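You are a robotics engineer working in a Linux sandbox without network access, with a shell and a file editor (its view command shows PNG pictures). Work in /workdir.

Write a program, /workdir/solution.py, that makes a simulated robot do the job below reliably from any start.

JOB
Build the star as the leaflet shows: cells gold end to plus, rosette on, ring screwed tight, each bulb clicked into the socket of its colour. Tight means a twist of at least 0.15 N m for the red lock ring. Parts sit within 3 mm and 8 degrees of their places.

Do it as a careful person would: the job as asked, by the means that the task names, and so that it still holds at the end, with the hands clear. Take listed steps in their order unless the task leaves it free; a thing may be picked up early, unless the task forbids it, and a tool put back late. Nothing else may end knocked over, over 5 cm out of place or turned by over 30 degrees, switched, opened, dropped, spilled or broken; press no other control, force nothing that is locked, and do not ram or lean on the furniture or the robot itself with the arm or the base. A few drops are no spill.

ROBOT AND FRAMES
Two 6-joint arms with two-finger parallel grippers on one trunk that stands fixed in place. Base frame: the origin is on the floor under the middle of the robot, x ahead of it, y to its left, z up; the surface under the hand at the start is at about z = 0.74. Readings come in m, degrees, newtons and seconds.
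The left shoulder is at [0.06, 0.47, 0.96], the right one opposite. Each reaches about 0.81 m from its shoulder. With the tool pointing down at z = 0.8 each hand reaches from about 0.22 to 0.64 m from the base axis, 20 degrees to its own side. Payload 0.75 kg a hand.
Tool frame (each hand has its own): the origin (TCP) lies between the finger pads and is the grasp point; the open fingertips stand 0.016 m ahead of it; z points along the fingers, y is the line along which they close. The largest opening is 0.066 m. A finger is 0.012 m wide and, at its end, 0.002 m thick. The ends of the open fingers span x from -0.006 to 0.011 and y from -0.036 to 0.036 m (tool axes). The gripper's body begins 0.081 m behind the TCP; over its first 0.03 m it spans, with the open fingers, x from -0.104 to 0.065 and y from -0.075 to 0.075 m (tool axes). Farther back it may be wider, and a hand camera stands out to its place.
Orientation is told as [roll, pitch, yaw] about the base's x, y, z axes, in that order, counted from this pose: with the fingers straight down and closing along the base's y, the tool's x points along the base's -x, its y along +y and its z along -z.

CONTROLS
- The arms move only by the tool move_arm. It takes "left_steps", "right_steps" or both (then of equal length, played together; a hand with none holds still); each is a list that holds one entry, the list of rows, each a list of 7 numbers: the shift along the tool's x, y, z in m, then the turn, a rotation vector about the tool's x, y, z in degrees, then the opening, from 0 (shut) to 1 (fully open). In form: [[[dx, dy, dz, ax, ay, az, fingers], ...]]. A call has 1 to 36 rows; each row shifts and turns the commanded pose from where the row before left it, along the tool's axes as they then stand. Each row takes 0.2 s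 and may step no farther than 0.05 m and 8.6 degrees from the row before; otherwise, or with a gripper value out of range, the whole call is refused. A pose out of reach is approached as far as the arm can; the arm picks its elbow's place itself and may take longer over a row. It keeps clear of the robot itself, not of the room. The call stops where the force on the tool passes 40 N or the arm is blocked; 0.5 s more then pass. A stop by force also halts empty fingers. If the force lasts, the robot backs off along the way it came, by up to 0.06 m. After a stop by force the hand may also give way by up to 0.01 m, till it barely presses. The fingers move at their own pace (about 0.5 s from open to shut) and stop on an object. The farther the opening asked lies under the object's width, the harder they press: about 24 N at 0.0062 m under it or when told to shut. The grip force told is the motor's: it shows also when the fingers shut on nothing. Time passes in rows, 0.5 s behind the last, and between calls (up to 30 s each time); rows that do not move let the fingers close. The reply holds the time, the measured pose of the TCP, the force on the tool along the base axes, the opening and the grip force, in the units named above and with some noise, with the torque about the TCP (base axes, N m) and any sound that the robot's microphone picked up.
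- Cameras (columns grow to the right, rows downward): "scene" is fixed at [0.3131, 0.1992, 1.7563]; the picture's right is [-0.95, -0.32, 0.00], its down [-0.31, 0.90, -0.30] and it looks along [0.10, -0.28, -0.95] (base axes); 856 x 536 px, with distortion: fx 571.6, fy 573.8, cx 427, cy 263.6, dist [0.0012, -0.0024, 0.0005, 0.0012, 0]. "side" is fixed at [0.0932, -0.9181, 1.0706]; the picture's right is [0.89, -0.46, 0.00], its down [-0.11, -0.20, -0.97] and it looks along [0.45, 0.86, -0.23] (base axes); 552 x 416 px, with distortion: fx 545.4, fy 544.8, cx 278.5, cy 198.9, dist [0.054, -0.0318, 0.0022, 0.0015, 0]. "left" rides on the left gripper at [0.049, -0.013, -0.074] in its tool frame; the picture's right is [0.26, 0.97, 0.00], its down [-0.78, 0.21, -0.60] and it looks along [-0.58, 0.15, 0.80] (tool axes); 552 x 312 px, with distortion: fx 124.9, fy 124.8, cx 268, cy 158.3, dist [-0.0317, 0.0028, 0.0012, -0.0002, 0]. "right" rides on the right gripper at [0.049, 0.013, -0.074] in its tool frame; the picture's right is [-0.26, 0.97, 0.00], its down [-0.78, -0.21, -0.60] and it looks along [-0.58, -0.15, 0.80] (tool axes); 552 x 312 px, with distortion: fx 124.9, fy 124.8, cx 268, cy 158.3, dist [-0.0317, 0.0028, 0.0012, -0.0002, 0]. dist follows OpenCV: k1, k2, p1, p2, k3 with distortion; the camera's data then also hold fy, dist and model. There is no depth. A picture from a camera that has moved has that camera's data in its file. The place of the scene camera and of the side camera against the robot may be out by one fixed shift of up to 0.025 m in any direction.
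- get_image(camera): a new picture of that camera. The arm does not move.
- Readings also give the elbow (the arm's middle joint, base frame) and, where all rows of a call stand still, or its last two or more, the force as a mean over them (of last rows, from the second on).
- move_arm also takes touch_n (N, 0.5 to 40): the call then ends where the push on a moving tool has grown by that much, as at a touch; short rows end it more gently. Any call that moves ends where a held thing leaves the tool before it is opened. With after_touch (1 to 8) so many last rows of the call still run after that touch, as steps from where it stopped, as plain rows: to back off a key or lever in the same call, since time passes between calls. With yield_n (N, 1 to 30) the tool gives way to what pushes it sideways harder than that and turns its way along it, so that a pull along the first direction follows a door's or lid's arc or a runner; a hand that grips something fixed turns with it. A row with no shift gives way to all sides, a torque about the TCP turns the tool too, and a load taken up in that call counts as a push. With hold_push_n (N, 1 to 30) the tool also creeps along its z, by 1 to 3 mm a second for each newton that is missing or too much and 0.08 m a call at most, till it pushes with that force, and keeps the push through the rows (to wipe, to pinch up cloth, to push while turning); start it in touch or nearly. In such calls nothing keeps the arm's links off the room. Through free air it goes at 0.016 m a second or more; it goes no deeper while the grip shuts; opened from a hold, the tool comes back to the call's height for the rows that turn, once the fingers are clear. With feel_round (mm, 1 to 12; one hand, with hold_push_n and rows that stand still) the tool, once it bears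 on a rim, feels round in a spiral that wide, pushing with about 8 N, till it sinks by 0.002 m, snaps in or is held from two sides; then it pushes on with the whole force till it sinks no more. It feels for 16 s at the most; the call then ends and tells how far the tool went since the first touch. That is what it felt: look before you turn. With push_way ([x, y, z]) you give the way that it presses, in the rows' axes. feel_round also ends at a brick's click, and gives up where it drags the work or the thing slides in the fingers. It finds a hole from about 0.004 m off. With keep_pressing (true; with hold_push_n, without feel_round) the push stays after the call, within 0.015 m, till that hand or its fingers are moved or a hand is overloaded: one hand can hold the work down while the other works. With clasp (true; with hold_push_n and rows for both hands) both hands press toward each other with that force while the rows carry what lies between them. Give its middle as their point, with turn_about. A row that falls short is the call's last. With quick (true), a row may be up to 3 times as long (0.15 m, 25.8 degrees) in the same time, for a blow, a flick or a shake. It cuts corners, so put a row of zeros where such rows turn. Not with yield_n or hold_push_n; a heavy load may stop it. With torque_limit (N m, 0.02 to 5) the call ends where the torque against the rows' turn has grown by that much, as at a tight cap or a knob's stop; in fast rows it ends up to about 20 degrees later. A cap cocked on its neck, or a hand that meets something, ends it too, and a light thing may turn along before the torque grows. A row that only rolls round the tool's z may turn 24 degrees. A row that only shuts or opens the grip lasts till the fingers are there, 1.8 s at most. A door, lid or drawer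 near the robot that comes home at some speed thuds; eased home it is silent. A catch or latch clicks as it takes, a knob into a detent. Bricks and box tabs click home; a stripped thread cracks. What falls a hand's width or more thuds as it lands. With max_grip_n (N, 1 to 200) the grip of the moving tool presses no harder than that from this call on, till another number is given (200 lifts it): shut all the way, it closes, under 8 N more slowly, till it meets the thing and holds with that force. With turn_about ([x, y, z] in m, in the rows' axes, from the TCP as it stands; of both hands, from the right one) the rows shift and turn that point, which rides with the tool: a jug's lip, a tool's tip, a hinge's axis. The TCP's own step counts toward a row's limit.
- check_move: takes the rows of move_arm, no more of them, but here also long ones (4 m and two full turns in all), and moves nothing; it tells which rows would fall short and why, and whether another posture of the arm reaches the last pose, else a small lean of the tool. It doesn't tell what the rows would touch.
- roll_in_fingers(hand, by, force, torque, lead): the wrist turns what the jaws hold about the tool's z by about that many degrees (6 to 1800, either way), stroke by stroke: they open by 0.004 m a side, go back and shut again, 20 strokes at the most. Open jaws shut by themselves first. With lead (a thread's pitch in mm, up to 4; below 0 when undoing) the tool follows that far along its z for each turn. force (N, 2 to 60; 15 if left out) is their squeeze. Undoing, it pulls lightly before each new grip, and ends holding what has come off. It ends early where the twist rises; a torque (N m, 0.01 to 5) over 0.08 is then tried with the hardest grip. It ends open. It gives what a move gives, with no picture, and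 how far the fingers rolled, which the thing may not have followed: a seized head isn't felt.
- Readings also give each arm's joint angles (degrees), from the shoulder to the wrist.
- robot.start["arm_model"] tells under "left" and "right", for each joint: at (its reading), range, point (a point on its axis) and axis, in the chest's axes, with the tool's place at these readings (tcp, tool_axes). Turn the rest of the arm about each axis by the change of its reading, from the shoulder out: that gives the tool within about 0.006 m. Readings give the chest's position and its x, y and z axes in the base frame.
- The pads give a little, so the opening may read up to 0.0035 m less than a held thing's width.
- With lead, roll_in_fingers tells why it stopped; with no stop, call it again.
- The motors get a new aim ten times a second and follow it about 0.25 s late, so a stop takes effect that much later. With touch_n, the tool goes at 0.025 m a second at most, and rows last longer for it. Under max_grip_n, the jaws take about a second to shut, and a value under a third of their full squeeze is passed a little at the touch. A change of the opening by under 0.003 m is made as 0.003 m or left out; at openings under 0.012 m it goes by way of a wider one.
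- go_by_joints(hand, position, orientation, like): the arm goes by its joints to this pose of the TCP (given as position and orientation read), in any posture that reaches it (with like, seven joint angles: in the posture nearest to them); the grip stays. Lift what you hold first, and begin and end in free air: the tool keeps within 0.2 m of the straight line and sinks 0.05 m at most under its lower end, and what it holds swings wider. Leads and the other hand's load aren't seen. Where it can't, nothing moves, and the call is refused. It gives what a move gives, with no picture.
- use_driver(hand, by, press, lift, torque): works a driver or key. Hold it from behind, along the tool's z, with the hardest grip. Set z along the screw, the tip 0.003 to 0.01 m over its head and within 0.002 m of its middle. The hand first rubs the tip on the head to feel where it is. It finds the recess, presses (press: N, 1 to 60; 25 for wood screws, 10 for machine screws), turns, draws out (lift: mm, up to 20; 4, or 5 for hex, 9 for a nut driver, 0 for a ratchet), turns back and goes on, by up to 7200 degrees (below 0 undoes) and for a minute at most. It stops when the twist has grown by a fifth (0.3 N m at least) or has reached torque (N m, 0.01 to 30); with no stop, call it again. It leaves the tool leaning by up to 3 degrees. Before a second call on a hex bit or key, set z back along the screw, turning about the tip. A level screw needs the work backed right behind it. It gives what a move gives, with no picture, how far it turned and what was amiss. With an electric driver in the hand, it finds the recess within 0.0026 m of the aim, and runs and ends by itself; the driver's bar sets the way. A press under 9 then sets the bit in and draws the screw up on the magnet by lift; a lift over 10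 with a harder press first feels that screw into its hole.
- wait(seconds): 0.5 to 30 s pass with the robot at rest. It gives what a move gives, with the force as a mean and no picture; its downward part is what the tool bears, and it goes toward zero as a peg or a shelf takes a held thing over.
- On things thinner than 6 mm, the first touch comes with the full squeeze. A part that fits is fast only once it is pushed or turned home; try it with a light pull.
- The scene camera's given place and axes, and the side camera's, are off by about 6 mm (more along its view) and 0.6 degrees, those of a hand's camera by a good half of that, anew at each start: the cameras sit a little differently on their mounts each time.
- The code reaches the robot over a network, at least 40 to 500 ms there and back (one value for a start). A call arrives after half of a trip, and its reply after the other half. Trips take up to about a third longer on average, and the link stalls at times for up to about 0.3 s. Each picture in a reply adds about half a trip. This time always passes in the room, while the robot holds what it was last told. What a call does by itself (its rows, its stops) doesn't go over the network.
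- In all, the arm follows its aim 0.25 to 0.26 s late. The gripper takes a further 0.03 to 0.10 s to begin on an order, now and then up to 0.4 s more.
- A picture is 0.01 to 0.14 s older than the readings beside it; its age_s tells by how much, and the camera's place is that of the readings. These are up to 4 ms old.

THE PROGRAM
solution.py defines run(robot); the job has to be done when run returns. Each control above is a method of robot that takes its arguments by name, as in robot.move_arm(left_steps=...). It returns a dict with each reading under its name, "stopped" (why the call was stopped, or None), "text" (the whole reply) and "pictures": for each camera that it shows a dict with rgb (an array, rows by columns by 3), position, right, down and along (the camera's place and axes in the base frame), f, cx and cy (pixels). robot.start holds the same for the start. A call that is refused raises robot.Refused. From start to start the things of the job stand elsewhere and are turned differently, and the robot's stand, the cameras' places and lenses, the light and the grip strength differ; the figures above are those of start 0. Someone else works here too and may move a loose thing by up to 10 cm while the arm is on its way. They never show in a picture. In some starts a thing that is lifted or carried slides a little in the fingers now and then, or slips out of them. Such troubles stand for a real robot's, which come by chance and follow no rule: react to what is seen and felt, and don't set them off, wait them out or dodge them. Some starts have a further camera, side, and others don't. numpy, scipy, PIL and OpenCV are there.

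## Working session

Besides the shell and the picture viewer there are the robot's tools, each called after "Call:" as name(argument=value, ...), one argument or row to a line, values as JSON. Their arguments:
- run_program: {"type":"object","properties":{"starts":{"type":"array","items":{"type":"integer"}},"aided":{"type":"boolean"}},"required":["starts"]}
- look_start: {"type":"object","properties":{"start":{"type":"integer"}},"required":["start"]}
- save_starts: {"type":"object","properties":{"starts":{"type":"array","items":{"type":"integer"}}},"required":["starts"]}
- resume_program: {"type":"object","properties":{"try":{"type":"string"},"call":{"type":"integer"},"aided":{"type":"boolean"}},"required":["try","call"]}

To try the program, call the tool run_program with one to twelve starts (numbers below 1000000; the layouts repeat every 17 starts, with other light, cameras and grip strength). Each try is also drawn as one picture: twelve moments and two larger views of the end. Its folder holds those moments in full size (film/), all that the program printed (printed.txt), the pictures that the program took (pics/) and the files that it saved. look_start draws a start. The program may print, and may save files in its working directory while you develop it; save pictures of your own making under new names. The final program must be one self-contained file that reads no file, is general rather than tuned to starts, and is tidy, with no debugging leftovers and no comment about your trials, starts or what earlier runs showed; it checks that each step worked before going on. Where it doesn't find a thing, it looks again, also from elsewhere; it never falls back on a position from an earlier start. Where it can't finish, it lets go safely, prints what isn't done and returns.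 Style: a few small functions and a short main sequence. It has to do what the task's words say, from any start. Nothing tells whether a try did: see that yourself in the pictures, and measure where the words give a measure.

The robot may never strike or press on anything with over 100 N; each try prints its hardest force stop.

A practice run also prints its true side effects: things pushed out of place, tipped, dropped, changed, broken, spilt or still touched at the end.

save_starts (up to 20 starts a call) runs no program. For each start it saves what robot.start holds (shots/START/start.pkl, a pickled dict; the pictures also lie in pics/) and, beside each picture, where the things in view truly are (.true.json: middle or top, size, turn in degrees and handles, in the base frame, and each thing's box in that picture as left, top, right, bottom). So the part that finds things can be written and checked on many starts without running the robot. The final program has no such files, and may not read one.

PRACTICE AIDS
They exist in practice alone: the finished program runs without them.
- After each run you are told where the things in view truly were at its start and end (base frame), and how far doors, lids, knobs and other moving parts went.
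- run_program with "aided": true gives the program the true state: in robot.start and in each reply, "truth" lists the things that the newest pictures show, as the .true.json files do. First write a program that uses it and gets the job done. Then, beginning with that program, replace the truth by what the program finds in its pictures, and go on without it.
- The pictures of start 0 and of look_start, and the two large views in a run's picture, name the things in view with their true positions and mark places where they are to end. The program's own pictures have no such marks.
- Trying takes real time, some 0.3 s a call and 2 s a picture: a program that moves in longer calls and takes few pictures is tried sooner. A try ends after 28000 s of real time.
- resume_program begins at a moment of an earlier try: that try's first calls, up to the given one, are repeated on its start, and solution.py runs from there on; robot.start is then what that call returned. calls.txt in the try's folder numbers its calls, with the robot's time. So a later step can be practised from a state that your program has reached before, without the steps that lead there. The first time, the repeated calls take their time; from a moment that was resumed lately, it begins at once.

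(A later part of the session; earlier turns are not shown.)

Call:
run_program(
  starts=[500,501,502,503,504,505,506,507,508,509,510,511],
)

```text
start 500: the program ran to its end; ended at 980 s after 491 calls; force stops 0; side effects: none; picture: runs/073_start500/film.png
truly, at the start (base frame, m): star frame middle [0.647, -0.097, 0.771], turned -10.0 degrees; gold rosette middle [0.708, 0.24, 0.746], turned 3.0 degrees; green bulb middle [0.441, -0.065, 0.751], turned -149.0 degrees; white bulb middle [0.731, -0.391, 0.751], turned -171.0 degrees; red bulb middle [0.331, -0.366, 0.751], turned -66.0 degrees; orange bulb middle [0.331, -0.286, 0.751], turned 122.0 degrees; blue bulb middle [0.324, -0.207, 0.751], turned -106.0 degrees; yellow bulb middle [0.574, -0.564, 0.751], turned 126.0 degrees; penlight cell middle [0.382, -0.137, 0.747], turned -32.0 degrees; penlight cell middle [0.594, 0.159, 0.747], turned 60.0 degrees; red lock ring middle [0.57, 0.291, 0.746], turned 46.0 degrees; bulb holder middle [0.51, -0.4, 0.749], turned -90.0 degrees; cell rest middle [0.47, 0.14, 0.744], turned -90.0 degrees
truly, at the end (base frame, m): star frame middle [0.412, 0.019, 0.771], turned -58.0 degrees; gold rosette middle [0.4, 0.011, 0.783], turned 42.0 degrees; green bulb middle [0.289, 0.019, 0.787], turned -58.0 degrees; white bulb middle [0.401, 0.012, 0.822], turned -161.0 degrees; red bulb middle [0.495, 0.072, 0.787], turned -60.0 degrees; orange bulb middle [0.487, -0.06, 0.787], turned -64.0 degrees; blue bulb middle [0.359, -0.092, 0.787], turned -63.0 degrees; yellow bulb middle [0.373, 0.12, 0.787], turned -134.0 degrees; penlight cell middle [0.434, 0.033, 0.765], turned -57.0 degrees; penlight cell middle [0.367, -0.01, 0.765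], turned -56.0 degrees; red lock ring middle [0.401, 0.012, 0.796], turned 112.0 degrees; bulb holder middle [0.51, -0.4, 0.749], turned -90.0 degrees
The star is built.

start 501: the program ran to its end; ended at 1032 s after 492 calls; force stops 0; side effects: none; picture: runs/073_start501/film.png
truly, at the start (base frame, m): star frame middle [0.636, 0.11, 0.771], turned 11.0 degrees; gold rosette middle [0.698, 0.439, 0.746], turned 155.0 degrees; green bulb middle [0.334, -0.327, 0.751], turned -110.0 degrees; white bulb middle [0.654, -0.162, 0.751], turned -114.0 degrees; red bulb middle [0.387, -0.22, 0.751], turned 50.0 degrees; orange bulb middle [0.406, -0.082, 0.751], turned -66.0 degrees; blue bulb middle [0.396, -0.151, 0.751], turned -160.0 degrees; yellow bulb middle [0.633, -0.364, 0.751], turned -84.0 degrees; penlight cell middle [0.411, 0.012, 0.747], turned -110.0 degrees; penlight cell middle [0.329, 0.129, 0.747], turned -94.0 degrees; red lock ring middle [0.284, 0.403, 0.746], turned 28.0 degrees; bulb holder middle [0.51, -0.2, 0.749], turned -90.0 degrees
truly, at the end (base frame, m): star frame middle [0.4, 0.044, 0.771], turned 15.0 degrees; gold rosette middle [0.404, 0.03, 0.783], turned 2.0 degrees; green bulb middle [0.363, -0.074, 0.787], turned -84.0 degrees; white bulb middle [0.404, 0.03, 0.822], turned -52.0 degrees; red bulb middle [0.375, 0.138, 0.787], turned -118.0 degrees; orange bulb middle [0.498, 0.09, 0.787], turned 80.0 degrees; blue bulb middle [0.49, -0.041, 0.787], turned -45.0 degrees; yellow bulb middle [0.292, 0.037, 0.787], turned -34.0 degrees; penlight cell middle [0.414, -0.009, 0.765], turned 14.0 degrees; penlight cell middle [0.394, 0.069, 0.765], turned 15.0 degrees; red lock ring middle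 [0.404, 0.03, 0.796], turned 127.0 degrees; cell rest middle [0.47, 0.34, 0.744], turned -90.0 degrees
While trying to fit the rosette: the rosette is not where it was.
The star is built.

start 502: the program ran to its end; ended at 923 s after 467 calls; force stops 0; side effects: none; picture: runs/073_start502/film.png
truly, at the start (base frame, m): star frame middle [0.617, 0.117, 0.771], turned 90.0 degrees; gold rosette middle [0.664, 0.376, 0.746], turned 51.0 degrees; green bulb middle [0.608, -0.358, 0.751], turned 117.0 degrees; white bulb middle [0.355, 0.0, 0.751], turned 19.0 degrees; red bulb middle [0.353, -0.247, 0.751], turned -16.0 degrees; orange bulb middle [0.631, -0.101, 0.751], turned 19.0 degrees; blue bulb middle [0.429, -0.085, 0.751], turned -171.0 degrees; yellow bulb middle [0.293, -0.079, 0.751], turned 163.0 degrees; penlight cell middle [0.363, 0.19, 0.747], turned -39.0 degrees; penlight cell middle [0.415, 0.268, 0.747], turned -76.0 degrees; red lock ring middle [0.625, 0.54, 0.746], turned -59.0 degrees; bulb holder middle [0.51, -0.2, 0.749], turned -90.0 degrees; cell rest middle [0.47, 0.34, 0.744], turned -90.0 degrees
truly, at the end (base frame, m): star frame middle [0.395, 0.027, 0.771], turned 84.0 degrees; gold rosette middle [0.409, 0.025, 0.783], turned 92.0 degrees; green bulb middle [0.492, -0.05, 0.787], turned -43.0 degrees; white bulb middle [0.409, 0.026, 0.822], turned 79.0 degrees; red bulb middle [0.298, 0.038, 0.787], turned -46.0 degrees; orange bulb middle [0.386, 0.136, 0.787], turned -104.0 degrees; blue bulb middle [0.506, 0.081, 0.787], turned -47.0 degrees; yellow bulb middle [0.363, -0.076, 0.787], turned -7.0 degrees; penlight cell middle [0.448, 0.021, 0.765], turned 83.0 degrees; penlight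 cell middle [0.369, 0.03, 0.765], turned 83.0 degrees; red lock ring middle [0.409, 0.026, 0.796], turned -53.0 degrees; cell rest middle [0.47, 0.34, 0.744], turned -90.0 degrees
The star is built.

start 503: the program ran to its end; ended at 992 s after 503 calls; force stops 0; side effects: none; picture: runs/073_start503/film.png
truly, at the start (base frame, m): star frame middle [0.587, -0.104, 0.771], turned 86.0 degrees; gold rosette middle [0.655, 0.167, 0.746], turned 112.0 degrees; green bulb middle [0.596, -0.563, 0.751], turned 175.0 degrees; white bulb middle [0.417, -0.583, 0.751], turned 166.0 degrees; red bulb middle [0.745, -0.375, 0.751], turned -25.0 degrees; orange bulb middle [0.282, -0.368, 0.751], turned 159.0 degrees; blue bulb middle [0.405, -0.316, 0.751], turned -30.0 degrees; yellow bulb middle [0.38, -0.204, 0.751], turned -25.0 degrees; penlight cell middle [0.375, -0.123, 0.747], turned 34.0 degrees; penlight cell middle [0.614, 0.291, 0.747], turned -56.0 degrees; red lock ring middle [0.499, 0.36, 0.746], turned -167.0 degrees; bulb holder middle [0.51, -0.4, 0.749], turned -90.0 degrees; cell rest middle [0.47, 0.14, 0.744], turned -90.0 degrees
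truly, at the end (base frame, m): star frame middle [0.41, -0.001, 0.771], turned 28.0 degrees; gold rosette middle [0.417, -0.013, 0.783], turned 26.0 degrees; green bulb middle [0.402, -0.124, 0.787], turned -156.0 degrees; white bulb middle [0.417, -0.013, 0.822], turned -36.0 degrees; red bulb middle [0.363, 0.085, 0.787], turned -133.0 degrees; orange bulb middle [0.494, 0.068, 0.787], turned 128.0 degrees; blue bulb middle [0.518, -0.061, 0.787], turned -65.0 degrees; yellow bulb middle [0.307, -0.034, 0.787], turned -39.0 degrees; penlight cell middle [0.398, 0.022, 0.766], turned 29.0 degrees; penlight cell middle [0.436, -0.048, 0.765], turned 30.0 degrees; red lock ring middle [0.417, -0.013, 0.796], turned 132.0 degrees; bulb holder middle [0.51, -0.4, 0.749], turned -90.0 degrees
While trying to slide the star into reach: the star frame is not where it was.
The star is built.

start 504: the program ran to its end; ended at 855 s after 451 calls; force stops 0; side effects: none; picture: runs/073_start504/film.png
truly, at the start (base frame, m): star frame middle [0.577, 0.005, 0.771], turned -89.0 degrees; gold rosette middle [0.681, 0.298, 0.746], turned 36.0 degrees; green bulb middle [0.647, -0.479, 0.751], turned -46.0 degrees; white bulb middle [0.314, -0.362, 0.751], turned 12.0 degrees; red bulb middle [0.604, -0.179, 0.751], turned 33.0 degrees; orange bulb middle [0.536, -0.215, 0.777], turned -91.0 degrees; blue bulb middle [0.391, -0.19, 0.751], turned -63.0 degrees; yellow bulb middle [0.304, -0.122, 0.751], turned -34.0 degrees; penlight cell middle [0.39, -0.044, 0.747], turned 122.0 degrees; penlight cell middle [0.464, 0.315, 0.747], turned 81.0 degrees; red lock ring middle [0.46, 0.406, 0.746], turned 42.0 degrees; bulb holder middle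 [0.504, -0.284, 0.749], turned -91.0 degrees; cell rest middle [0.473, 0.239, 0.744], turned -65.0 degrees
truly, at the end (base frame, m): star frame middle [0.428, 0.014, 0.771], turned -80.0 degrees; gold rosette middle [0.415, 0.012, 0.783], turned 33.0 degrees; green bulb middle [0.314, 0.061, 0.787], turned -73.0 degrees; white bulb middle [0.414, 0.012, 0.822], turned -168.0 degrees; red bulb middle [0.525, 0.032, 0.787], turned -76.0 degrees; orange bulb middle [0.467, -0.087, 0.787], turned 171.0 degrees; blue bulb middle [0.337, -0.069, 0.787], turned -45.0 degrees; yellow bulb middle [0.43, 0.123, 0.787], turned 131.0 degrees; penlight cell middle [0.375, 0.005, 0.766], turned -79.0 degrees; penlight cell middle [0.454, 0.019, 0.765], turned -81.0 degrees; red lock ring middle [0.414, 0.012, 0.796], turned -175.0 degrees
The star is built.

start 505: the program ran to its end; ended at 808 s after 427 calls; force stops 0; side effects: none; picture: runs/073_start505/film.png
truly, at the start (base frame, m): star frame middle [0.598, -0.082, 0.771], turned -89.0 degrees; gold rosette middle [0.647, 0.168, 0.746], turned 175.0 degrees; green bulb middle [0.322, -0.064, 0.751], turned -179.0 degrees; white bulb middle [0.689, -0.307, 0.751], turned 66.0 degrees; red bulb middle [0.513, -0.277, 0.751], turned 78.0 degrees; orange bulb middle [0.385, -0.171, 0.751], turned 135.0 degrees; blue bulb middle [0.313, -0.216, 0.751], turned -146.0 degrees; yellow bulb middle [0.387, -0.299, 0.751], turned -19.0 degrees; penlight cell middle [0.391, -0.034, 0.747], turned -13.0 degrees; penlight cell middle [0.497, 0.212, 0.747], turned 4.0 degrees; red lock ring middle [0.348, 0.261, 0.746], turned 91.0 degrees; cell rest middle [0.47, 0.14, 0.744], turned -90.0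 degrees; bulb holder middle [0.51, -0.4, 0.749], turned -90.0 degrees
truly, at the end (base frame, m): star frame middle [0.413, -0.007, 0.771], turned -131.0 degrees; gold rosette middle [0.403, 0.002, 0.783], turned -139.0 degrees; green bulb middle [0.378, 0.111, 0.787], turned -127.0 degrees; white bulb middle [0.403, 0.002, 0.822], turned -51.0 degrees; red bulb middle [0.487, -0.072, 0.787], turned -83.0 degrees; orange bulb middle [0.358, -0.101, 0.787], turned -73.0 degrees; blue bulb middle [0.291, 0.012, 0.787], turned -64.0 degrees; yellow bulb middle [0.499, 0.059, 0.787], turned -61.0 degrees; penlight cell middle [0.433, -0.024, 0.765], turned -132.0 degrees; penlight cell middle [0.372, 0.029, 0.765], turned -131.0 degrees; red lock ring middle [0.403, 0.002, 0.796], turned 165.0 degrees; bulb holder middle [0.51, -0.4, 0.749], turned -90.0 degrees
The star is built.

start 506: the program ran to its end; ended at 1029 s after 479 calls; force stops 0; side effects: none; picture: runs/073_start506/film.png
truly, at the start (base frame, m): star frame middle [0.599, -0.017, 0.771], turned -97.0 degrees; gold rosette middle [0.665, 0.246, 0.746], turned -159.0 degrees; green bulb middle [0.299, -0.164, 0.751], turned 85.0 degrees; white bulb middle [0.709, -0.24, 0.751], turned -108.0 degrees; red bulb middle [0.36, -0.115, 0.751], turned -174.0 degrees; orange bulb middle [0.632, -0.299, 0.751], turned -44.0 degrees; blue bulb middle [0.62, -0.38, 0.751], turned 136.0 degrees; yellow bulb middle [0.327, -0.278, 0.751], turned 34.0 degrees; penlight cell middle [0.38, 0.008, 0.747], turned -59.0 degrees; penlight cell middle [0.53, 0.41, 0.747], turned 75.0 degrees; red lock ring middle [0.43, 0.329, 0.746], turned 104.0 degrees; cell rest middle [0.47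, 0.24, 0.744], turned -90.0 degrees; bulb holder middle [0.51, -0.3, 0.749], turned -90.0 degrees
truly, at the end (base frame, m): star frame middle [0.426, 0.01, 0.771], turned -79.0 degrees; gold rosette middle [0.412, 0.007, 0.783], turned -111.0 degrees; green bulb middle [0.31, 0.054, 0.787], turned -51.0 degrees; white bulb middle [0.412, 0.007, 0.822], turned -42.0 degrees; red bulb middle [0.522, 0.029, 0.787], turned -72.0 degrees; orange bulb middle [0.467, -0.09, 0.787], turned -29.0 degrees; blue bulb middle [0.336, -0.075, 0.787], turned -22.0 degrees; yellow bulb middle [0.425, 0.118, 0.787], turned -130.0 degrees; penlight cell middle [0.373, -0.001, 0.766], turned -77.0 degrees; penlight cell middle [0.451, 0.015, 0.765], turned -80.0 degrees; red lock ring middle [0.412, 0.007, 0.796], turned 50.0 degrees
While trying to fit the ring: the ring is not where it was.
The star is built.

start 507: the program ran to its end; ended at 1043 s after 461 calls; force stops 0; side effects: none; picture: runs/073_start507/film.png
truly, at the start (base frame, m): star frame middle [0.612, 0.025, 0.771], turned -93.0 degrees; gold rosette middle [0.652, 0.343, 0.746], turned -121.0 degrees; green bulb middle [0.708, -0.254, 0.751], turned -23.0 degrees; white bulb middle [0.613, -0.218, 0.751], turned -96.0 degrees; red bulb middle [0.389, -0.256, 0.751], turned -85.0 degrees; orange bulb middle [0.371, -0.321, 0.751], turned 95.0 degrees; blue bulb middle [0.351, -0.127, 0.751], turned -1.0 degrees; yellow bulb middle [0.373, -0.416, 0.751], turned 70.0 degrees; penlight cell middle [0.407, 0.087, 0.747], turned 144.0 degrees; penlight cell middle [0.529, 0.325, 0.747], turned 87.0 degrees; red lock ring middle [0.331, 0.251, 0.746], turned -152.0 degrees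; cell rest middle [0.47, 0.24, 0.744], turned -90.0 degrees; bulb holder middle [0.51, -0.3, 0.749], turned -90.0 degrees
truly, at the end (base frame, m): star frame middle [0.42, 0.014, 0.771], turned -74.0 degrees; gold rosette middle [0.407, 0.01, 0.783], turned 105.0 degrees; green bulb middle [0.301, 0.048, 0.787], turned -46.0 degrees; white bulb middle [0.407, 0.01, 0.822], turned -141.0 degrees; red bulb middle [0.514, 0.041, 0.787], turned -86.0 degrees; orange bulb middle [0.469, -0.083, 0.787], turned -66.0 degrees; blue bulb middle [0.338, -0.078, 0.787], turned 164.0 degrees; yellow bulb middle [0.411, 0.122, 0.787], turned -122.0 degrees; penlight cell middle [0.368, -0.001, 0.765], turned -74.0 degrees; penlight cell middle [0.445, 0.021, 0.766], turned -75.0 degrees; red lock ring middle [0.407, 0.01, 0.796], turned 65.0 degrees
The star is built.

start 508: the program ran to its end; ended at 974 s after 449 calls; force stops 0; side effects: none; picture: runs/073_start508/film.png
truly, at the start (base frame, m): star frame middle [0.655, 0.074, 0.771], turned -91.0 degrees; gold rosette middle [0.739, 0.381, 0.746], turned 141.0 degrees; green bulb middle [0.372, -0.071, 0.751], turned -97.0 degrees; white bulb middle [0.411, -0.363, 0.751], turned -74.0 degrees; red bulb middle [0.589, -0.412, 0.751], turned -179.0 degrees; orange bulb middle [0.452, -0.061, 0.751], turned -88.0 degrees; blue bulb middle [0.402, -0.144, 0.751], turned -129.0 degrees; yellow bulb middle [0.456, -0.302, 0.751], turned -32.0 degrees; penlight cell middle [0.469, 0.103, 0.747], turned -102.0 degrees; penlight cell middle [0.457, 0.258, 0.753], turned 40.0 degrees; red lock ring middle [0.492, 0.423, 0.746], turned 108.0 degrees; bulb holder middle [0.56, -0.25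, 0.749], turned -90.0 degrees; cell rest middle [0.441, 0.214, 0.744], turned -125.0 degrees
truly, at the end (base frame, m): star frame middle [0.421, -0.012, 0.771], turned -129.0 degrees; gold rosette middle [0.41, -0.003, 0.783], turned 161.0 degrees; green bulb middle [0.381, 0.105, 0.787], turned -136.0 degrees; white bulb middle [0.41, -0.003, 0.822], turned -70.0 degrees; red bulb middle [0.498, -0.073, 0.787], turned -50.0 degrees; orange bulb middle [0.37, -0.107, 0.787], turned -142.0 degrees; blue bulb middle [0.299, 0.003, 0.787], turned -42.0 degrees; yellow bulb middle [0.504, 0.058, 0.787], turned -68.0 degrees; penlight cell middle [0.442, -0.028, 0.765], turned -128.0 degrees; penlight cell middle [0.379, 0.023, 0.766], turned -128.0 degrees; red lock ring middle [0.41, -0.003, 0.796], turned -74.0 degrees
The star is built.

start 509: the program ran to its end; ended at 796 s after 400 calls; force stops 0; side effects: none; picture: runs/073_start509/film.png
truly, at the start (base frame, m): star frame middle [0.574, 0.05, 0.771], turned -90.0 degrees; gold rosette middle [0.617, 0.322, 0.746], turned 94.0 degrees; green bulb middle [0.377, -0.067, 0.751], turned 116.0 degrees; white bulb middle [0.629, -0.179, 0.751], turned 145.0 degrees; red bulb middle [0.554, -0.412, 0.751], turned -137.0 degrees; orange bulb middle [0.482, -0.437, 0.751], turned 139.0 degrees; blue bulb middle [0.678, -0.26, 0.751], turned 126.0 degrees; yellow bulb middle [0.403, -0.136, 0.751], turned 133.0 degrees; penlight cell middle [0.395, 0.182, 0.747], turned 71.0 degrees; penlight cell middle [0.718, 0.431, 0.747], turned -97.0 degrees; red lock ring middle [0.41, 0.409, 0.746], turned -108.0 degrees; cell rest middle [0.47, 0.29, 0.744], turned -90.0 degrees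; bulb holder middle [0.51, -0.25, 0.749], turned -90.0 degrees
truly, at the end (base frame, m): star frame middle [0.427, 0.014, 0.771], turned -72.0 degrees; gold rosette middle [0.415, 0.009, 0.783], turned 119.0 degrees; green bulb middle [0.307, 0.043, 0.787], turned -35.0 degrees; white bulb middle [0.414, 0.009, 0.822], turned -168.0 degrees; red bulb middle [0.52, 0.044, 0.787], turned -78.0 degrees; orange bulb middle [0.48, -0.081, 0.787], turned -55.0 degrees; blue bulb middle [0.349, -0.082, 0.787], turned -20.0 degrees; yellow bulb middle [0.413, 0.121, 0.787], turned -138.0 degrees; penlight cell middle [0.452, 0.022, 0.765], turned -73.0 degrees; penlight cell middle [0.376, -0.003, 0.765], turned -71.0 degrees; red lock ring middle [0.414, 0.009, 0.796], turned 37.0 degrees
The star is built.

start 510: the program ran to its end; ended at 936 s after 434 calls; force stops 0; side effects: none; picture: runs/073_start510/film.png
truly, at the start (base frame, m): star frame middle [0.594, -0.065, 0.771], turned 179.0 degrees; gold rosette middle [0.713, 0.17, 0.746], turned 95.0 degrees; green bulb middle [0.405, -0.2, 0.751], turned 11.0 degrees; white bulb middle [0.593, -0.486, 0.751], turned 21.0 degrees; red bulb middle [0.422, -0.294, 0.751], turned -116.0 degrees; orange bulb middle [0.725, -0.36, 0.751], turned -97.0 degrees; blue bulb middle [0.346, -0.365, 0.751], turned -121.0 degrees; yellow bulb middle [0.692, -0.272, 0.751], turned -1.0 degrees; penlight cell middle [0.332, 0.161, 0.747], turned 37.0 degrees; penlight cell middle [0.388, 0.214, 0.747], turned 108.0 degrees; red lock ring middle [0.574, 0.287, 0.746], turned 98.0 degrees; bulb holder middle [0.56, -0.35, 0.749], turned -90.0 degrees; cell rest middle [0.52, 0.19, 0.744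], turned -90.0 degrees
truly, at the end (base frame, m): star frame middle [0.419, -0.006, 0.771], turned -155.0 degrees; gold rosette middle [0.413, 0.006, 0.783], turned 124.0 degrees; green bulb middle [0.434, 0.116, 0.787], turned -140.0 degrees; white bulb middle [0.413, 0.007, 0.822], turned -137.0 degrees; red bulb middle [0.46, -0.095, 0.787], turned -164.0 degrees; orange bulb middle [0.331, -0.07, 0.787], turned -168.0 degrees; blue bulb middle [0.315, 0.061, 0.787], turned -66.0 degrees; yellow bulb middle [0.524, 0.02, 0.787], turned -70.0 degrees; penlight cell middle [0.396, 0.043, 0.765], turned -156.0 degrees; penlight cell middle [0.43, -0.03, 0.765], turned -155.0 degrees; red lock ring middle [0.413, 0.007, 0.796], turned 94.0 degrees
While trying to fit the second cell: the second cell is not where it was.
The star is built.

start 511: the program ran to its end; ended at 970 s after 451 calls; force stops 0; side effects: none; picture: runs/073_start511/film.png
truly, at the start (base frame, m): star frame middle [0.604, 0.086, 0.771], turned -82.0 degrees; gold rosette middle [0.676, 0.345, 0.746], turned -103.0 degrees; green bulb middle [0.644, -0.358, 0.751], turned 12.0 degrees; white bulb middle [0.33, -0.012, 0.751], turned 10.0 degrees; red bulb middle [0.34, -0.257, 0.751], turned -159.0 degrees; orange bulb middle [0.329, -0.12, 0.751], turned -93.0 degrees; blue bulb middle [0.625, -0.133, 0.751], turned -140.0 degrees; yellow bulb middle [0.444, -0.367, 0.751], turned 155.0 degrees; penlight cell middle [0.307, 0.244, 0.747], turned -173.0 degrees; penlight cell middle [0.431, 0.463, 0.747], turned 76.0 degrees; red lock ring middle [0.51, 0.51, 0.746], turned 63.0 degrees; bulb holder middle [0.51, -0.2, 0.749], turned -90.0 degrees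; cell rest middle [0.47, 0.34, 0.744], turned -90.0 degrees
truly, at the end (base frame, m): star frame middle [0.423, 0.034, 0.771], turned -64.0 degrees; gold rosette middle [0.411, 0.028, 0.783], turned 126.0 degrees; green bulb middle [0.3, 0.046, 0.787], turned -27.0 degrees; white bulb middle [0.41, 0.027, 0.822], turned -76.0 degrees; red bulb middle [0.511, 0.077, 0.787], turned -77.0 degrees; orange bulb middle [0.489, -0.053, 0.787], turned -52.0 degrees; blue bulb middle [0.358, -0.072, 0.787], turned -101.0 degrees; yellow bulb middle [0.394, 0.138, 0.787], turned -131.0 degrees; penlight cell middle [0.446, 0.045, 0.766], turned -64.0 degrees; penlight cell middle [0.374, 0.01, 0.765], turned -65.0 degrees; red lock ring middle [0.41, 0.027, 0.796], turned -77.0 degrees; cell rest middle [0.47, 0.34, 0.744], turned -90.0 degrees
The star is built.
```

```bash
cd /workdir && md5sum solution.py; cat endchk2.py; head -3 end063.txt; ls runs/073_start500 runs/073_start500/film; ls runs | tail -14
```

```text
6d0d8d6478b5fe4ca7ad7c76f458ba63  solution.py
import numpy as np, sys
A=dict(orange=18,red=90,yellow=162,green=234,blue=306)
for line in open(sys.argv[1]):
    f=[np.array(x.split(),float) for x in line.split('|')]
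    n=int(f[0][0]); sx,sy,yaw=f[1]
    P=np.array([f[k][:2] for k in (3,5,6,7,8,2,4,11)])
    Q=np.array([.113*np.array([np.cos(np.radians(A[k])),np.sin(np.radians(A[k]))]) for k in ('green','red','orange','blue','yellow')]+[[0,0]]*3)
    c=P.mean(0); z=((P-c)@[1,1j]*np.conj(Q@[1,1j])).sum(); a=np.angle(z); R=np.array([[np.cos(a),-np.sin(a)],[np.sin(a),np.cos(a)]])
    r=np.linalg.norm((P-c)@R-Q,axis=1); cells=[(p[:2]-c)@R for p in (f[9],f[10])]
    print(n,'yaw fit - true',round((np.degrees(a)-yaw+180)%360-180,1),'middle',((np.array([sx,sy])-c)@R*1e3).round(1),'worst mm',round(r.max()*1e3,1),'cells',[(x*1e3).round(1).tolist() for x in cells])
306|.419 -.002 -156|.413 .011 .783|.436 .121 .787|.413 .011 .822|.459 -.091 .787|.33 -.064 .787|.316 .067 .787|.525 .023 .787|.397 .048 .765 -156|.43 -.025 .765 -156|.413 .011 .796
307|.422 .038 -63|.41 .031 .783|.299 .048 .787|.409 .031 .822|.509 .082 .787|.489 -.048 .787|.359 -.069 .787|.391 .142 .787|.374 .013 .766 -62|.445 .049 .766 -64|.409 .031 .796
308|.397 -.005 159|.402 .008 .783|.495 .069 .787|.402 .008 .822|.362 -.097 .787|.29 .014 .787|.372 .116 .787|.489 -.062 .787|.416 .045 .765 159|.387 -.029 .765 159|.402 .008 .796
runs/073_start500:
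calls.txt
film
film.png
pics
printed.txt
solution.py

runs/073_start500/film:
00_0s.png
01_50s.png
02_80s.png
03_152s.png
04_217s.png
05_315s.png
06_408s.png
07_537s.png
08_656s.png
09_731s.png
10_817s.png
11_980s.png
071_start412
072_start403
073_start500
073_start501
073_start502
073_start503
073_start504
073_start505
073_start506
073_start507
073_start508
073_start509
073_start510
073_start511
```

View /workdir/runs/073_start503/film.png

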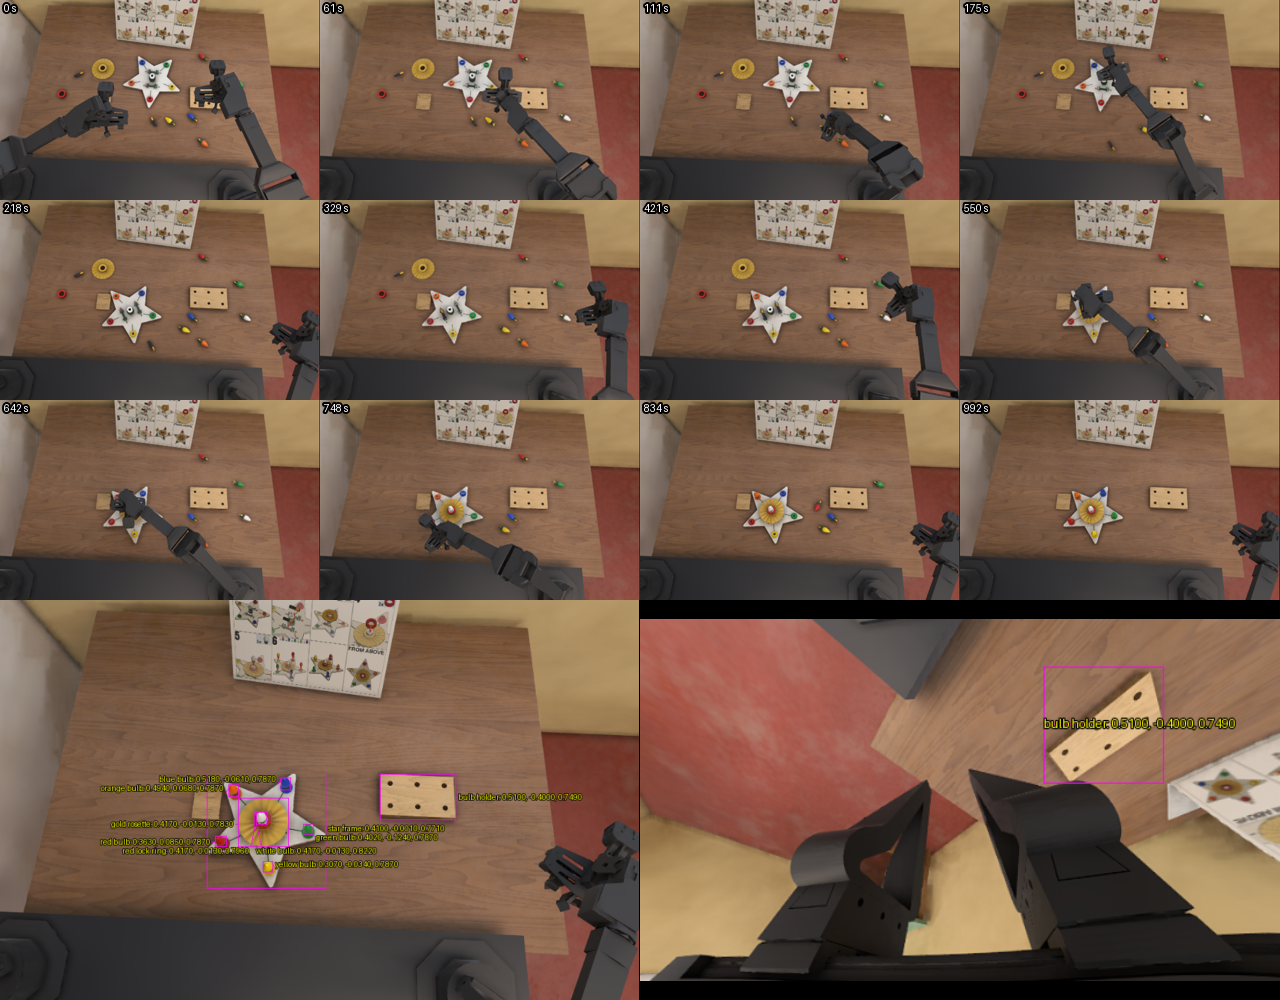

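```bash
cd /workdir && cat > end073.txt <<'EOF'
500|.412 .019 -58|.4 .011 .783|.289 .019 .787|.401 .012 .822|.495 .072 .787|.487 -.06 .787|.359 -.092 .787|.373 .12 .787|.434 .033 .765 -57|.367 -.01 .765 -56|.401 .012 .796
501|.4 .044 15|.404 .03 .783|.363 -.074 .787|.404 .03 .822|.375 .138 .787|.498 .09 .787|.49 -.041 .787|.292 .037 .787|.414 -.009 .765 14|.394 .069 .765 15|.404 .03 .796
502|.395 .027 84|.409 .025 .783|.492 -.05 .787|.409 .026 .822|.298 .038 .787|.386 .136 .787|.506 .081 .787|.363 -.076 .787|.448 .021 .765 83|.369 .03 .765 83|.409 .026 .796
503|.41 -.001 28|.417 -.013 .783|.402 -.124 .787|.417 -.013 .822|.363 .085 .787|.494 .068 .787|.518 -.061 .787|.307 -.034 .787|.398 .022 .766 29|.436 -.048 .765 30|.417 -.013 .796
504|.428 .014 -80|.415 .012 .783|.314 .061 .787|.414 .012 .822|.525 .032 .787|.467 -.087 .787|.337 -.069 .787|.43 .123 .787|.375 .005 .766 -79|.454 .019 .765 -81|.414 .012 .796
505|.413 -.007 -131|.403 .002 .783|.378 .111 .787|.403 .002 .822|.487 -.072 .787|.358 -.101 .787|.291 .012 .787|.499 .059 .787|.433 -.024 .765 -132|.372 .029 .765 -131|.403 .002 .796
506|.426 .01 -79|.412 .007 .783|.31 .054 .787|.412 .007 .822|.522 .029 .787|.467 -.09 .787|.336 -.075 .787|.425 .118 .787|.373 -.001 .766 -77|.451 .015 .765 -80|.412 .007 .796
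507|.42 .014 -74|.407 .01 .783|.301 .048 .787|.407 .01 .822|.514 .041 .787|.469 -.083 .787|.338 -.078 .787|.411 .122 .787|.368 -.001 .765 -74|.445 .021 .766 -75|.407 .01 .796
508|.421 -.012 -129|.41 -.003 .783|.381 .105 .787|.41 -.003 .822|.498 -.073 .787|.37 -.107 .787|.299 .003 .787|.504 .058 .787|.442 -.028 .765 -128|.379 .023 .766 -128|.41 -.003 .796
509|.427 .014 -72|.415 .009 .783|.307 .043 .787|.414 .009 .822|.52 .044 .787|.48 -.081 .787|.349 -.082 .787|.413 .121 .787|.452 .022 .765 -73|.376 -.003 .765 -71|.414 .009 .796
510|.419 -.006 -155|.413 .006 .783|.434 .116 .787|.413 .007 .822|.46 -.095 .787|.331 -.07 .787|.315 .061 .787|.524 .02 .787|.396 .043 .765 -156|.43 -.03 .765 -155|.413 .007 .796
511|.423 .034 -64|.411 .028 .783|.3 .046 .787|.41 .027 .822|.511 .077 .787|.489 -.053 .787|.358 -.072 .787|.394 .138 .787|.446 .045 .766 -64|.374 .01 .765 -65|.41 .027 .796
EOF
python3 endchk2.py end073.txt; for d in runs/073_*; do cmp -s $d/solution.py solution.py || echo "DIFF $d"; echo "$(basename $d) snaps $(grep -c snap $d/calls.txt) thuds $(grep -ciE 'thud|crack' $d/calls.txt) stops: $(grep -oiE 'stopped[^;]*' $d/calls.txt | sort | uniq -c | tr '\n' ' ' | cut -c1-200)"; done; head -5 runs/073_start500/calls.txt | cut -c1-250; ls runs/073_start500/pics | head -80 | tr '\n' ' '
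```

```text
500 yaw fit - true 0.3 middle [-0.  13.5] worst mm 1.3 cells [[-0.1, 39.6], [0.4, -40.0]]
501 yaw fit - true -0.4 middle [-0.1 14.5] worst mm 1.4 cells [[0.1, -40.3], [0.4, 40.2]]
502 yaw fit - true -0.3 middle [-0.3 14.1] worst mm 1.4 cells [[-0.4, -39.3], [-0.2, 40.2]]
503 yaw fit - true 0.6 middle [-0.2 13.9] worst mm 1.2 cells [[0.2, 39.9], [0.1, -39.8]]
504 yaw fit - true 0.1 middle [ 0.4 13.6] worst mm 1.2 cells [[-0.0, -40.1], [0.0, 40.1]]
505 yaw fit - true -0.3 middle [-0.1 13.6] worst mm 1.1 cells [[-0.5, 39.8], [-0.1, -41.0]]
506 yaw fit - true 0.3 middle [-0.1 14.3] worst mm 1.4 cells [[0.3, -39.8], [-0.1, 39.8]]
507 yaw fit - true -0.0 middle [-0.2 13.8] worst mm 1.4 cells [[-0.1, -40.3], [-0.0, 39.8]]
508 yaw fit - true 0.1 middle [ 0.3 14.1] worst mm 1.6 cells [[-0.4, 40.5], [-0.5, -40.6]]
509 yaw fit - true 0.4 middle [-0.6 13.9] worst mm 1.4 cells [[-0.4, 40.2], [-0.6, -39.8]]
510 yaw fit - true -0.0 middle [-0.3 13.9] worst mm 1.5 cells [[-0.1, -40.2], [-0.1, 40.3]]
511 yaw fit - true 0.3 middle [-0.4 14.3] worst mm 1.1 cells [[-0.1, 39.8], [-0.7, -40.3]]
073_start500 snaps 0 thuds 0 stops: 
073_start501 snaps 0 thuds 0 stops: 
073_start502 snaps 0 thuds 0 stops: 
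073_start503 snaps 0 thuds 0 stops: 
073_start504 snaps 0 thuds 0 stops: 
073_start505 snaps 0 thuds 0 stops: 
073_start506 snaps 0 thuds 0 stops: 
073_start507 snaps 0 thuds 0 stops: 
073_start508 snaps 0 thuds 0 stops: 
073_start509 snaps 0 thuds 0 stops: 
073_start510 snaps 0 thuds 0 stops: 
073_start511 snaps 0 thuds 0 stops: 
1 5.2 s move_arm
2 5.4 s get_image
3 9.3 s move_arm
4 9.5 s get_image
5 9.9 s get_image
000_left.json 000_left.png 000_right.json 000_right.png 000_scene.json 000_scene.png 000_side.json 000_side.png 003_left.json 003_left.png 005_right.json 005_right.png 006_scene.json 006_scene.png 009_left.json 009_left.png 011_left.json 011_left.png 014_left.json 014_left.png 017_left.json 017_left.png 019_left.json 019_left.png 022_left.json 022_left.png 026_right.json 026_right.png 029_right.json 029_right.png 032_right.json 032_right.png 035_right.json 035_right.png 037_right.json 037_right.png 040_right.json 040_right.png 043_scene.json 043_scene.png 044_scene.json 044_scene.png 049_right.json 049_right.png 056_right.json 056_right.png 058_right.json 058_right.png 067_scene.json 067_scene.png 073_left.json 073_left.png 080_left.json 080_left.png 084_left.json 084_left.png 092_scene.json 092_scene.png 095_right.json 095_right.png 109_scene.json 109_scene.png 111_left.json 111_left.png 113_left.json 113_left.png 116_left.json 116_left.png 118_left.json 118_left.png 121_left.json 121_left.png 123_left.json 123_left.png 127_right.json 127_right.png 129_right.json 129_right.png 132_right.json 132_right.png 
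```

```bash
cd /workdir && cat src/10_geometry.py src/20_vision.py
```

```text
"""Build the pepper-light star: cells, rosette, lock ring, white bulb, coloured bulbs.

The arms are first calibrated on pictures of the star frame. Every part is then
measured with a hand camera before it is gripped, in the fingers and in its seat.
Lengths are in metres, angles in degrees, poses are 4 x 4 matrices.
"""
from collections import Counter, namedtuple
from contextlib import suppress
from copy import copy
from functools import partial
from itertools import product

import cv2
import numpy as np
from numpy.linalg import inv, norm
from scipy.optimize import least_squares
from scipy.spatial.transform import Rotation

UP = np.array([0.0, 0.0, 1.0])
TABLE = 0.74


class Trouble(Exception):
    """A step did not work out."""


# ---------------------------------------------------------------- geometry

def shift(x=0.0, y=0.0, z=0.0):
    pose = np.eye(4)
    pose[:3, 3] = x, y, z
    return pose


def turn(axis, angle):
    i, j = {"x": (1, 2), "y": (2, 0), "z": (0, 1)}[axis]
    pose = np.eye(4)
    pose[i, i] = pose[j, j] = np.cos(np.radians(angle))
    pose[j, i] = np.sin(np.radians(angle))
    pose[i, j] = -pose[j, i]
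    return pose


def from_step(step):
    """The pose of a shift followed by a rotation vector."""
    pose = shift(*step[:3])
    pose[:3, :3] = cv2.Rodrigues(np.radians(np.asarray(step[3:], float)))[0]
    return pose


def to_step(pose):
    return np.r_[pose[:3, 3], Rotation.from_matrix(pose[:3, :3]).as_rotvec(degrees=True)]


def apply(pose, points):
    return np.asarray(points) @ pose[:3, :3].T + pose[:3, 3]


def wrap(angle):
    return (angle + 180) % 360 - 180


def bearing(vector):
    return np.degrees(np.arctan2(vector[1], vector[0]))


def polar(radius, angle, z=0.0):
    angle = np.radians(angle)
    return np.stack(np.broadcast_arrays(radius * np.cos(angle), radius * np.sin(angle), z), -1)


def angle_between(a, b):
    return np.degrees(np.arccos(np.clip(a @ b / norm(a) / norm(b), -1, 1)))


def gap(a, b):
    """The level distance between two poses."""
    return norm(a[:2, 3] - b[:2, 3])


def covers(corners, point):
    """Whether a point lies over or under a polygon."""
    return cv2.pointPolygonTest(corners[:, :2].astype(np.float32), point[:2].tolist(), False) > 0


def pointing(point, heading, tilt):
    """The tool at a point, its fingers tilted from straight down toward a heading."""
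    return shift(*point) @ turn("z", heading) @ turn("y", 180 - tilt)


# -------------------------------------------------------------- kinematics

SHOULDER = {"left": np.array([0.06, 0.47, 0.96]), "right": np.array([0.06, -0.47, 0.96])}
UPPER_ARM, ELBOW_KINK, FOREARM, HAND = 0.30585, 11.227, 0.3, 0.1997
JOINT_LOW = np.array([-170, -95, 22, -168, -100, -168])
JOINT_HIGH = np.array([170, 69, 168, 168, 121, 168])


def forward(side, q):
    elbow = shift(*SHOULDER[side]) @ turn("z", q[0]) @ turn("y", q[1] + ELBOW_KINK) @ shift(z=UPPER_ARM)
    wrist = elbow @ turn("y", q[2] - ELBOW_KINK) @ shift(z=FOREARM)
    return wrist @ turn("z", q[3]) @ turn("y", q[4]) @ turn("z", q[5]) @ shift(z=HAND)


def postures(side, pose):
    """The joint angles that give a tool pose, one set for each way the wrist can bend."""
    wrist = pose[:3, 3] - HAND * pose[:3, 2] - SHOULDER[side]
    span = norm(wrist)
    if not 0.05 < span < UPPER_ARM + FOREARM:
        return []
    bend = np.degrees(np.arccos((span**2 - UPPER_ARM**2 - FOREARM**2) / (2 * UPPER_ARM * FOREARM)))
    rise = np.degrees(np.arccos((span**2 + UPPER_ARM**2 - FOREARM**2) / (2 * UPPER_ARM * span)))
    arm = [bearing(wrist), angle_between(wrist, UP) - rise - ELBOW_KINK, bend + ELBOW_KINK]
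    rest = (turn("z", arm[0]) @ turn("y", arm[1] + arm[2]))[:3, :3].T @ pose[:3, :3]
    roll, pitch, spin = bearing(rest[:, 2]), angle_between(rest[:, 2], UP), bearing(rest[2] * [-1, 1, 1])
    return [np.r_[arm, roll, pitch, spin], np.r_[arm, wrap(roll + 180), -pitch, wrap(spin + 180)]]


def jacobian(side, q, point):
    """The shift of a point in the tool's frame, and the tool's turn, for one degree of each joint."""
    here = forward(side, q)
    moved = [forward(side, q + 0.01 * unit) for unit in np.eye(6)]
    return np.array([np.r_[apply(pose, point) - apply(here, point), to_step(pose @ inv(here))[3:]]
                     for pose in moved]).T / 0.01


# ------------------------------------------------------------------ vision

# Hue from, hue span, saturation from and to, and value from and to, with the star's board as white.
COLOURS = {
    "red": (338, 31, 0.45, 1, 0.25, 9),
    "orange": (10, 24, 0.66, 1, 0.4, 9),
    "yellow": (46, 22, 0.5, 1, 0.35, 9),
    "green": (105, 60, 0.45, 1, 0.3, 9),
    "blue": (205, 45, 0.4, 1, 0.2, 9),
    "white": (0, 360, 0, 0.17, 0.66, 9),
    "gold": (32, 15, 0.48, 1, 0.3, 9),
    "brass": (34, 24, 0.33, 1, 0.2, 9),
    "dark green": (70, 120, 0.15, 1, 0, 0.5),
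    "black": (0, 360, 0, 0.36, 0, 0.36),
    "hole": (0, 360, 0, 1, 0, 9),
    "finger": (0, 360, 0, 1, 0, 0.36),
    "pine": (29, 12, 0.25, 0.52, 0.5, 9),
    "table": (14, 17, 0.24, 0.54, 0.25, 0.8),
    "ground": (0, 70, 0.05, 0.7, 0.22, 0.85),
    "any": (0, 360, 0, 1, 0, 9),
}
Edge = namedtuple("Edge", "inside outside points tangents")
Fit = namedtuple("Fit", "pose weights count share")


def within(hsv, bounds):
    start, span, pale, vivid, dim, bright = np.moveaxis(np.asarray(bounds, np.float32), -1, 0)
    return (((hsv[..., 0] - start) % 360 <= span) & (hsv[..., 1] >= pale) & (hsv[..., 1] <= vivid)
            & (hsv[..., 2] >= dim) & (hsv[..., 2] <= bright))


class View:
    """A picture, its colours balanced, with the camera's pose in the base frame."""

    def __init__(self, picture, pose, white):
        self.picture, self.pose = picture, pose
        self.rgb = (picture["rgb"] / white).astype(np.float32)

    def project(self, points):
        """The pixels of points; far off the picture for those that it does not show."""
        lens, local = self.picture, apply(inv(self.pose), points)
        depth = np.maximum(local[..., 2], 1e-3)
        x, y = local[..., 0] / depth, local[..., 1] / depth
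        k1, k2, p1, p2, k3 = lens["dist"]
        r = np.minimum(x * x + y * y, 1.6 * (lens["cx"]**2 + lens["cy"]**2) / lens["f"]**2)
        gain = 1 + r * (k1 + r * (k2 + r * k3))
        u = x * gain + 2 * p1 * x * y + p2 * (r + 2 * x * x)
        v = y * gain + 2 * p2 * x * y + p1 * (r + 2 * y * y)
        pixels = np.stack([lens["f"] * u + lens["cx"], lens["fy"] * v + lens["cy"]], -1)
        return np.where(local[..., 2:] > 0.01, pixels, -1e4)

    def sample(self, pixels):
        pixels = np.clip(pixels, -1e4, 1e4).astype(np.float32)
        return cv2.remap(self.rgb, pixels[..., 0], pixels[..., 1], cv2.INTER_LINEAR)

    def colours(self, points):
        """Hue, saturation and value at a two-dimensional array of points."""
        return cv2.cvtColor(self.sample(self.project(points)), cv2.COLOR_RGB2HSV)


def camera_pose(picture):
    pose = shift(*picture["position"])
    pose[:3, :3] = Rotation.from_matrix(np.c_[picture["right"], picture["down"], picture["along"]]).as_matrix()
    return pose


def find_edges(view, shape, pose, reach, by_colour=True):
    """Search across a shape's outline for the changes of colour that it should show, or for any change.

    Gives the outline's points that are in view, their normals in the picture, the pixels found and which were found.
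    """
    edges = [edge for edge in shape(apply(inv(pose), view.pose[:3, 3])) if edge.inside != edge.outside or not by_colour]
    points, tangents = (np.concatenate([edge[k] for edge in edges]) for k in (2, 3))
    inside, outside = (np.array([[COLOURS[edge[k]]] for edge in edges for _ in edge.points]) for k in (0, 1))
    pixels = view.project(apply(pose, points))
    along = view.project(apply(pose, points + 1e-5 * tangents / norm(tangents, axis=1)[:, None])) - pixels
    normals = along[:, ::-1] * [-1, 1] / (norm(along, axis=1)[:, None] + 1e-12)
    steps = np.arange(-reach - 2, reach + 2.1, 0.5)
    rgb = view.sample(pixels[:, None] + steps[:, None] * normals[:, None])
    hsv = cv2.cvtColor(rgb, cv2.COLOR_RGB2HSV)
    slope = np.pad(norm(rgb[:, 2:] - rgb[:, :-2], axis=2), ((0, 0), (1, 1)))
    own, other, middle = within(hsv, inside), within(hsv, outside), slope[:, 4:-4]
    hole = np.array([[edge.outside == "hole"] for edge in edges for _ in edge.points])
    beyond = np.where(hole, hsv[:, 8:, 2] < 0.8 * hsv[:, :-8, 2], other[:, 8:] & ~own[:, 8:])
    fitting = (own[:, :-8] | own[:, 1:-7]) & beyond & (middle > 0.045) if by_colour else middle > 0.02
    peak = (middle >= slope[:, 3:-5]) & (middle >= slope[:, 5:-3])
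    score = fitting * peak * np.sqrt(middle) * np.exp(-(steps[4:-4] / reach)**2)
    near = score.argmax(1)[:, None] + np.arange(2, 7)
    weight = np.take_along_axis(slope, near, 1)
    weight = weight - 0.5 * weight.min(1, keepdims=True) + 1e-9
    offset = (weight * steps[near]).sum(1) / weight.sum(1)
    shown = np.all((pixels > 2) & (pixels < np.array(view.rgb.shape[1::-1]) - 3), 1)
    return points[shown], normals[shown], (pixels + offset[:, None] * normals)[shown], score.max(1)[shown] > 0


def fit(view, shape, guess, spread, reaches=(8, 5, 3, 2), by_colour=True):
    """Move a shape onto its edges in a view; spread tells how far the guess may be off along its axes."""
    pose, probes = guess, np.diag([1e-5] * 3 + [1e-2] * 3)
    for reach in reaches:
        points, normals, pixels, hit = find_edges(view, shape, pose, reach, by_colour)

        def misses(trial):
            return ((view.project(apply(trial, points[hit])) - pixels[hit]) * normals[hit]).sum(1)

        for _ in range(4):
            miss = misses(pose)
            slopes = np.array([(misses(pose @ from_step(probe)) - miss) / probe.sum() for probe in probes]).T
            trust = 1 / (1 + (4 * miss / reach)**2) / (0.4 * reach)**2
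            weights = slopes.T @ (slopes * trust[:, None])
            hold = 1 / np.square(spread)
            pull = slopes.T @ (trust * miss) + hold * to_step(inv(guess) @ pose)
            pose = pose @ from_step(-np.linalg.solve(weights + np.diag(hold), pull))
    count = int((np.abs(misses(pose)) < 0.9).sum())
    return Fit(pose, weights, count, count / max(20, len(points)))


def rim(inside, outside, radius, z, centre=(0, 0, 0), count=24):
    """A circle about the z axis seen from above; a negative radius makes it the edge of a hole."""
    angles = np.arange(count) * 360 / count
    return Edge(inside, outside, polar(radius, angles, z) + centre, polar(1, angles + 90))


def flanks(inside, outside, profile, eye):
    """The two sides that an eye sees of a body of revolution, given as pairs of height and radius."""
    heights, radii = np.transpose(profile)
    ends = np.linspace(heights[0], heights[-1], int(np.ptp(heights) / 0.003) + 2)
    z = np.tile((ends[1:] + ends[:-1]) / 2, 2)
    radius, slope = np.interp(z, heights, radii), np.tile(np.diff(np.interp(ends, heights, radii)) / np.diff(ends), 2)
    cosine = (radius + slope * (eye[2] - z)) / (norm(eye[:2]) + 1e-9)
    angles = bearing(eye) + np.degrees(np.arccos(np.clip(cosine, -1, 1))) * np.repeat([1, -1], len(z) // 2)
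    points, shown = polar(radius, angles, z), np.abs(cosine) < 1
    return Edge(inside, outside, points[shown], np.cross(polar(1, angles, -slope), points - eye)[shown])


def arc(inside, outside, z, radius, eye, way, end=False):
    """The part of a circle round a body that an eye sees; the inside colour lies that way along z."""
    far = end and (eye[2] - z) * way < 0
    angles = bearing(eye) + 180 * far + np.linspace(-1, 1, int(radius / 0.0015) + 2) * (45 if radius < 0.015 else 80)
    return Edge(inside, outside, polar(radius, angles, z), polar(-way if far else way, angles + 90))


def unhidden(edge, profile, eye):
    """The part of an edge that a body of revolution does not hide from an eye."""
    way = eye - edge.points
    ray = edge.points + np.arange(0.001, 0.05, 0.002)[:, None, None] * way / norm(way, axis=1)[:, None]
    clear = (norm(ray[..., :2], axis=2) > np.interp(ray[..., 2], *np.transpose(profile), 0, 0) - 0.0004).all(0)
    return edge._replace(points=edge.points[clear], tangents=edge.tangents[clear])


MAP_CORNER, MAP_SIZE, GRID = np.array([0.17, -0.72]), np.array([0.66, 1.44]), 0.002
TABLE_TINT = np.array([0.59, 0.45, 0.355])


def map_points(z, step):
    """A level grid over the table; rows go along x and columns along y."""
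    x, y = (MAP_CORNER[k] + step * np.arange(round(MAP_SIZE[k] / step)) for k in (0, 1))
    return np.stack(np.broadcast_arrays(x[:, None], y, z), -1)


def white_of(picture, pose, cast):
    """The colour of white in a picture: its level from the table, its cast from the star's board if in view."""
    raw = View(picture, pose, 1.0)
    rgb = raw.sample(raw.project(map_points(TABLE, 0.005)[14:-14, 34:-34])).reshape(1, -1, 3)
    hsv = cv2.cvtColor(rgb, cv2.COLOR_RGB2HSV)
    wood = within(hsv, (0, 45, 0.2, 0.7, 45, 255))
    if wood.sum() < 50:
        return 220 * (np.ones(3) if cast is None else cast)
    white = np.median(rgb[wood], 0) / TABLE_TINT
    if cast is not None:
        white = white[0] * cast
    board = within(cv2.cvtColor((rgb / white).astype(np.float32), cv2.COLOR_RGB2HSV), COLOURS["white"])
    board &= rgb.max(2) < 252
    if cast is None and board.sum() > 300:
        white = white[0] * np.median(rgb[board] / rgb[board][:, :1], 0)
    return white
```

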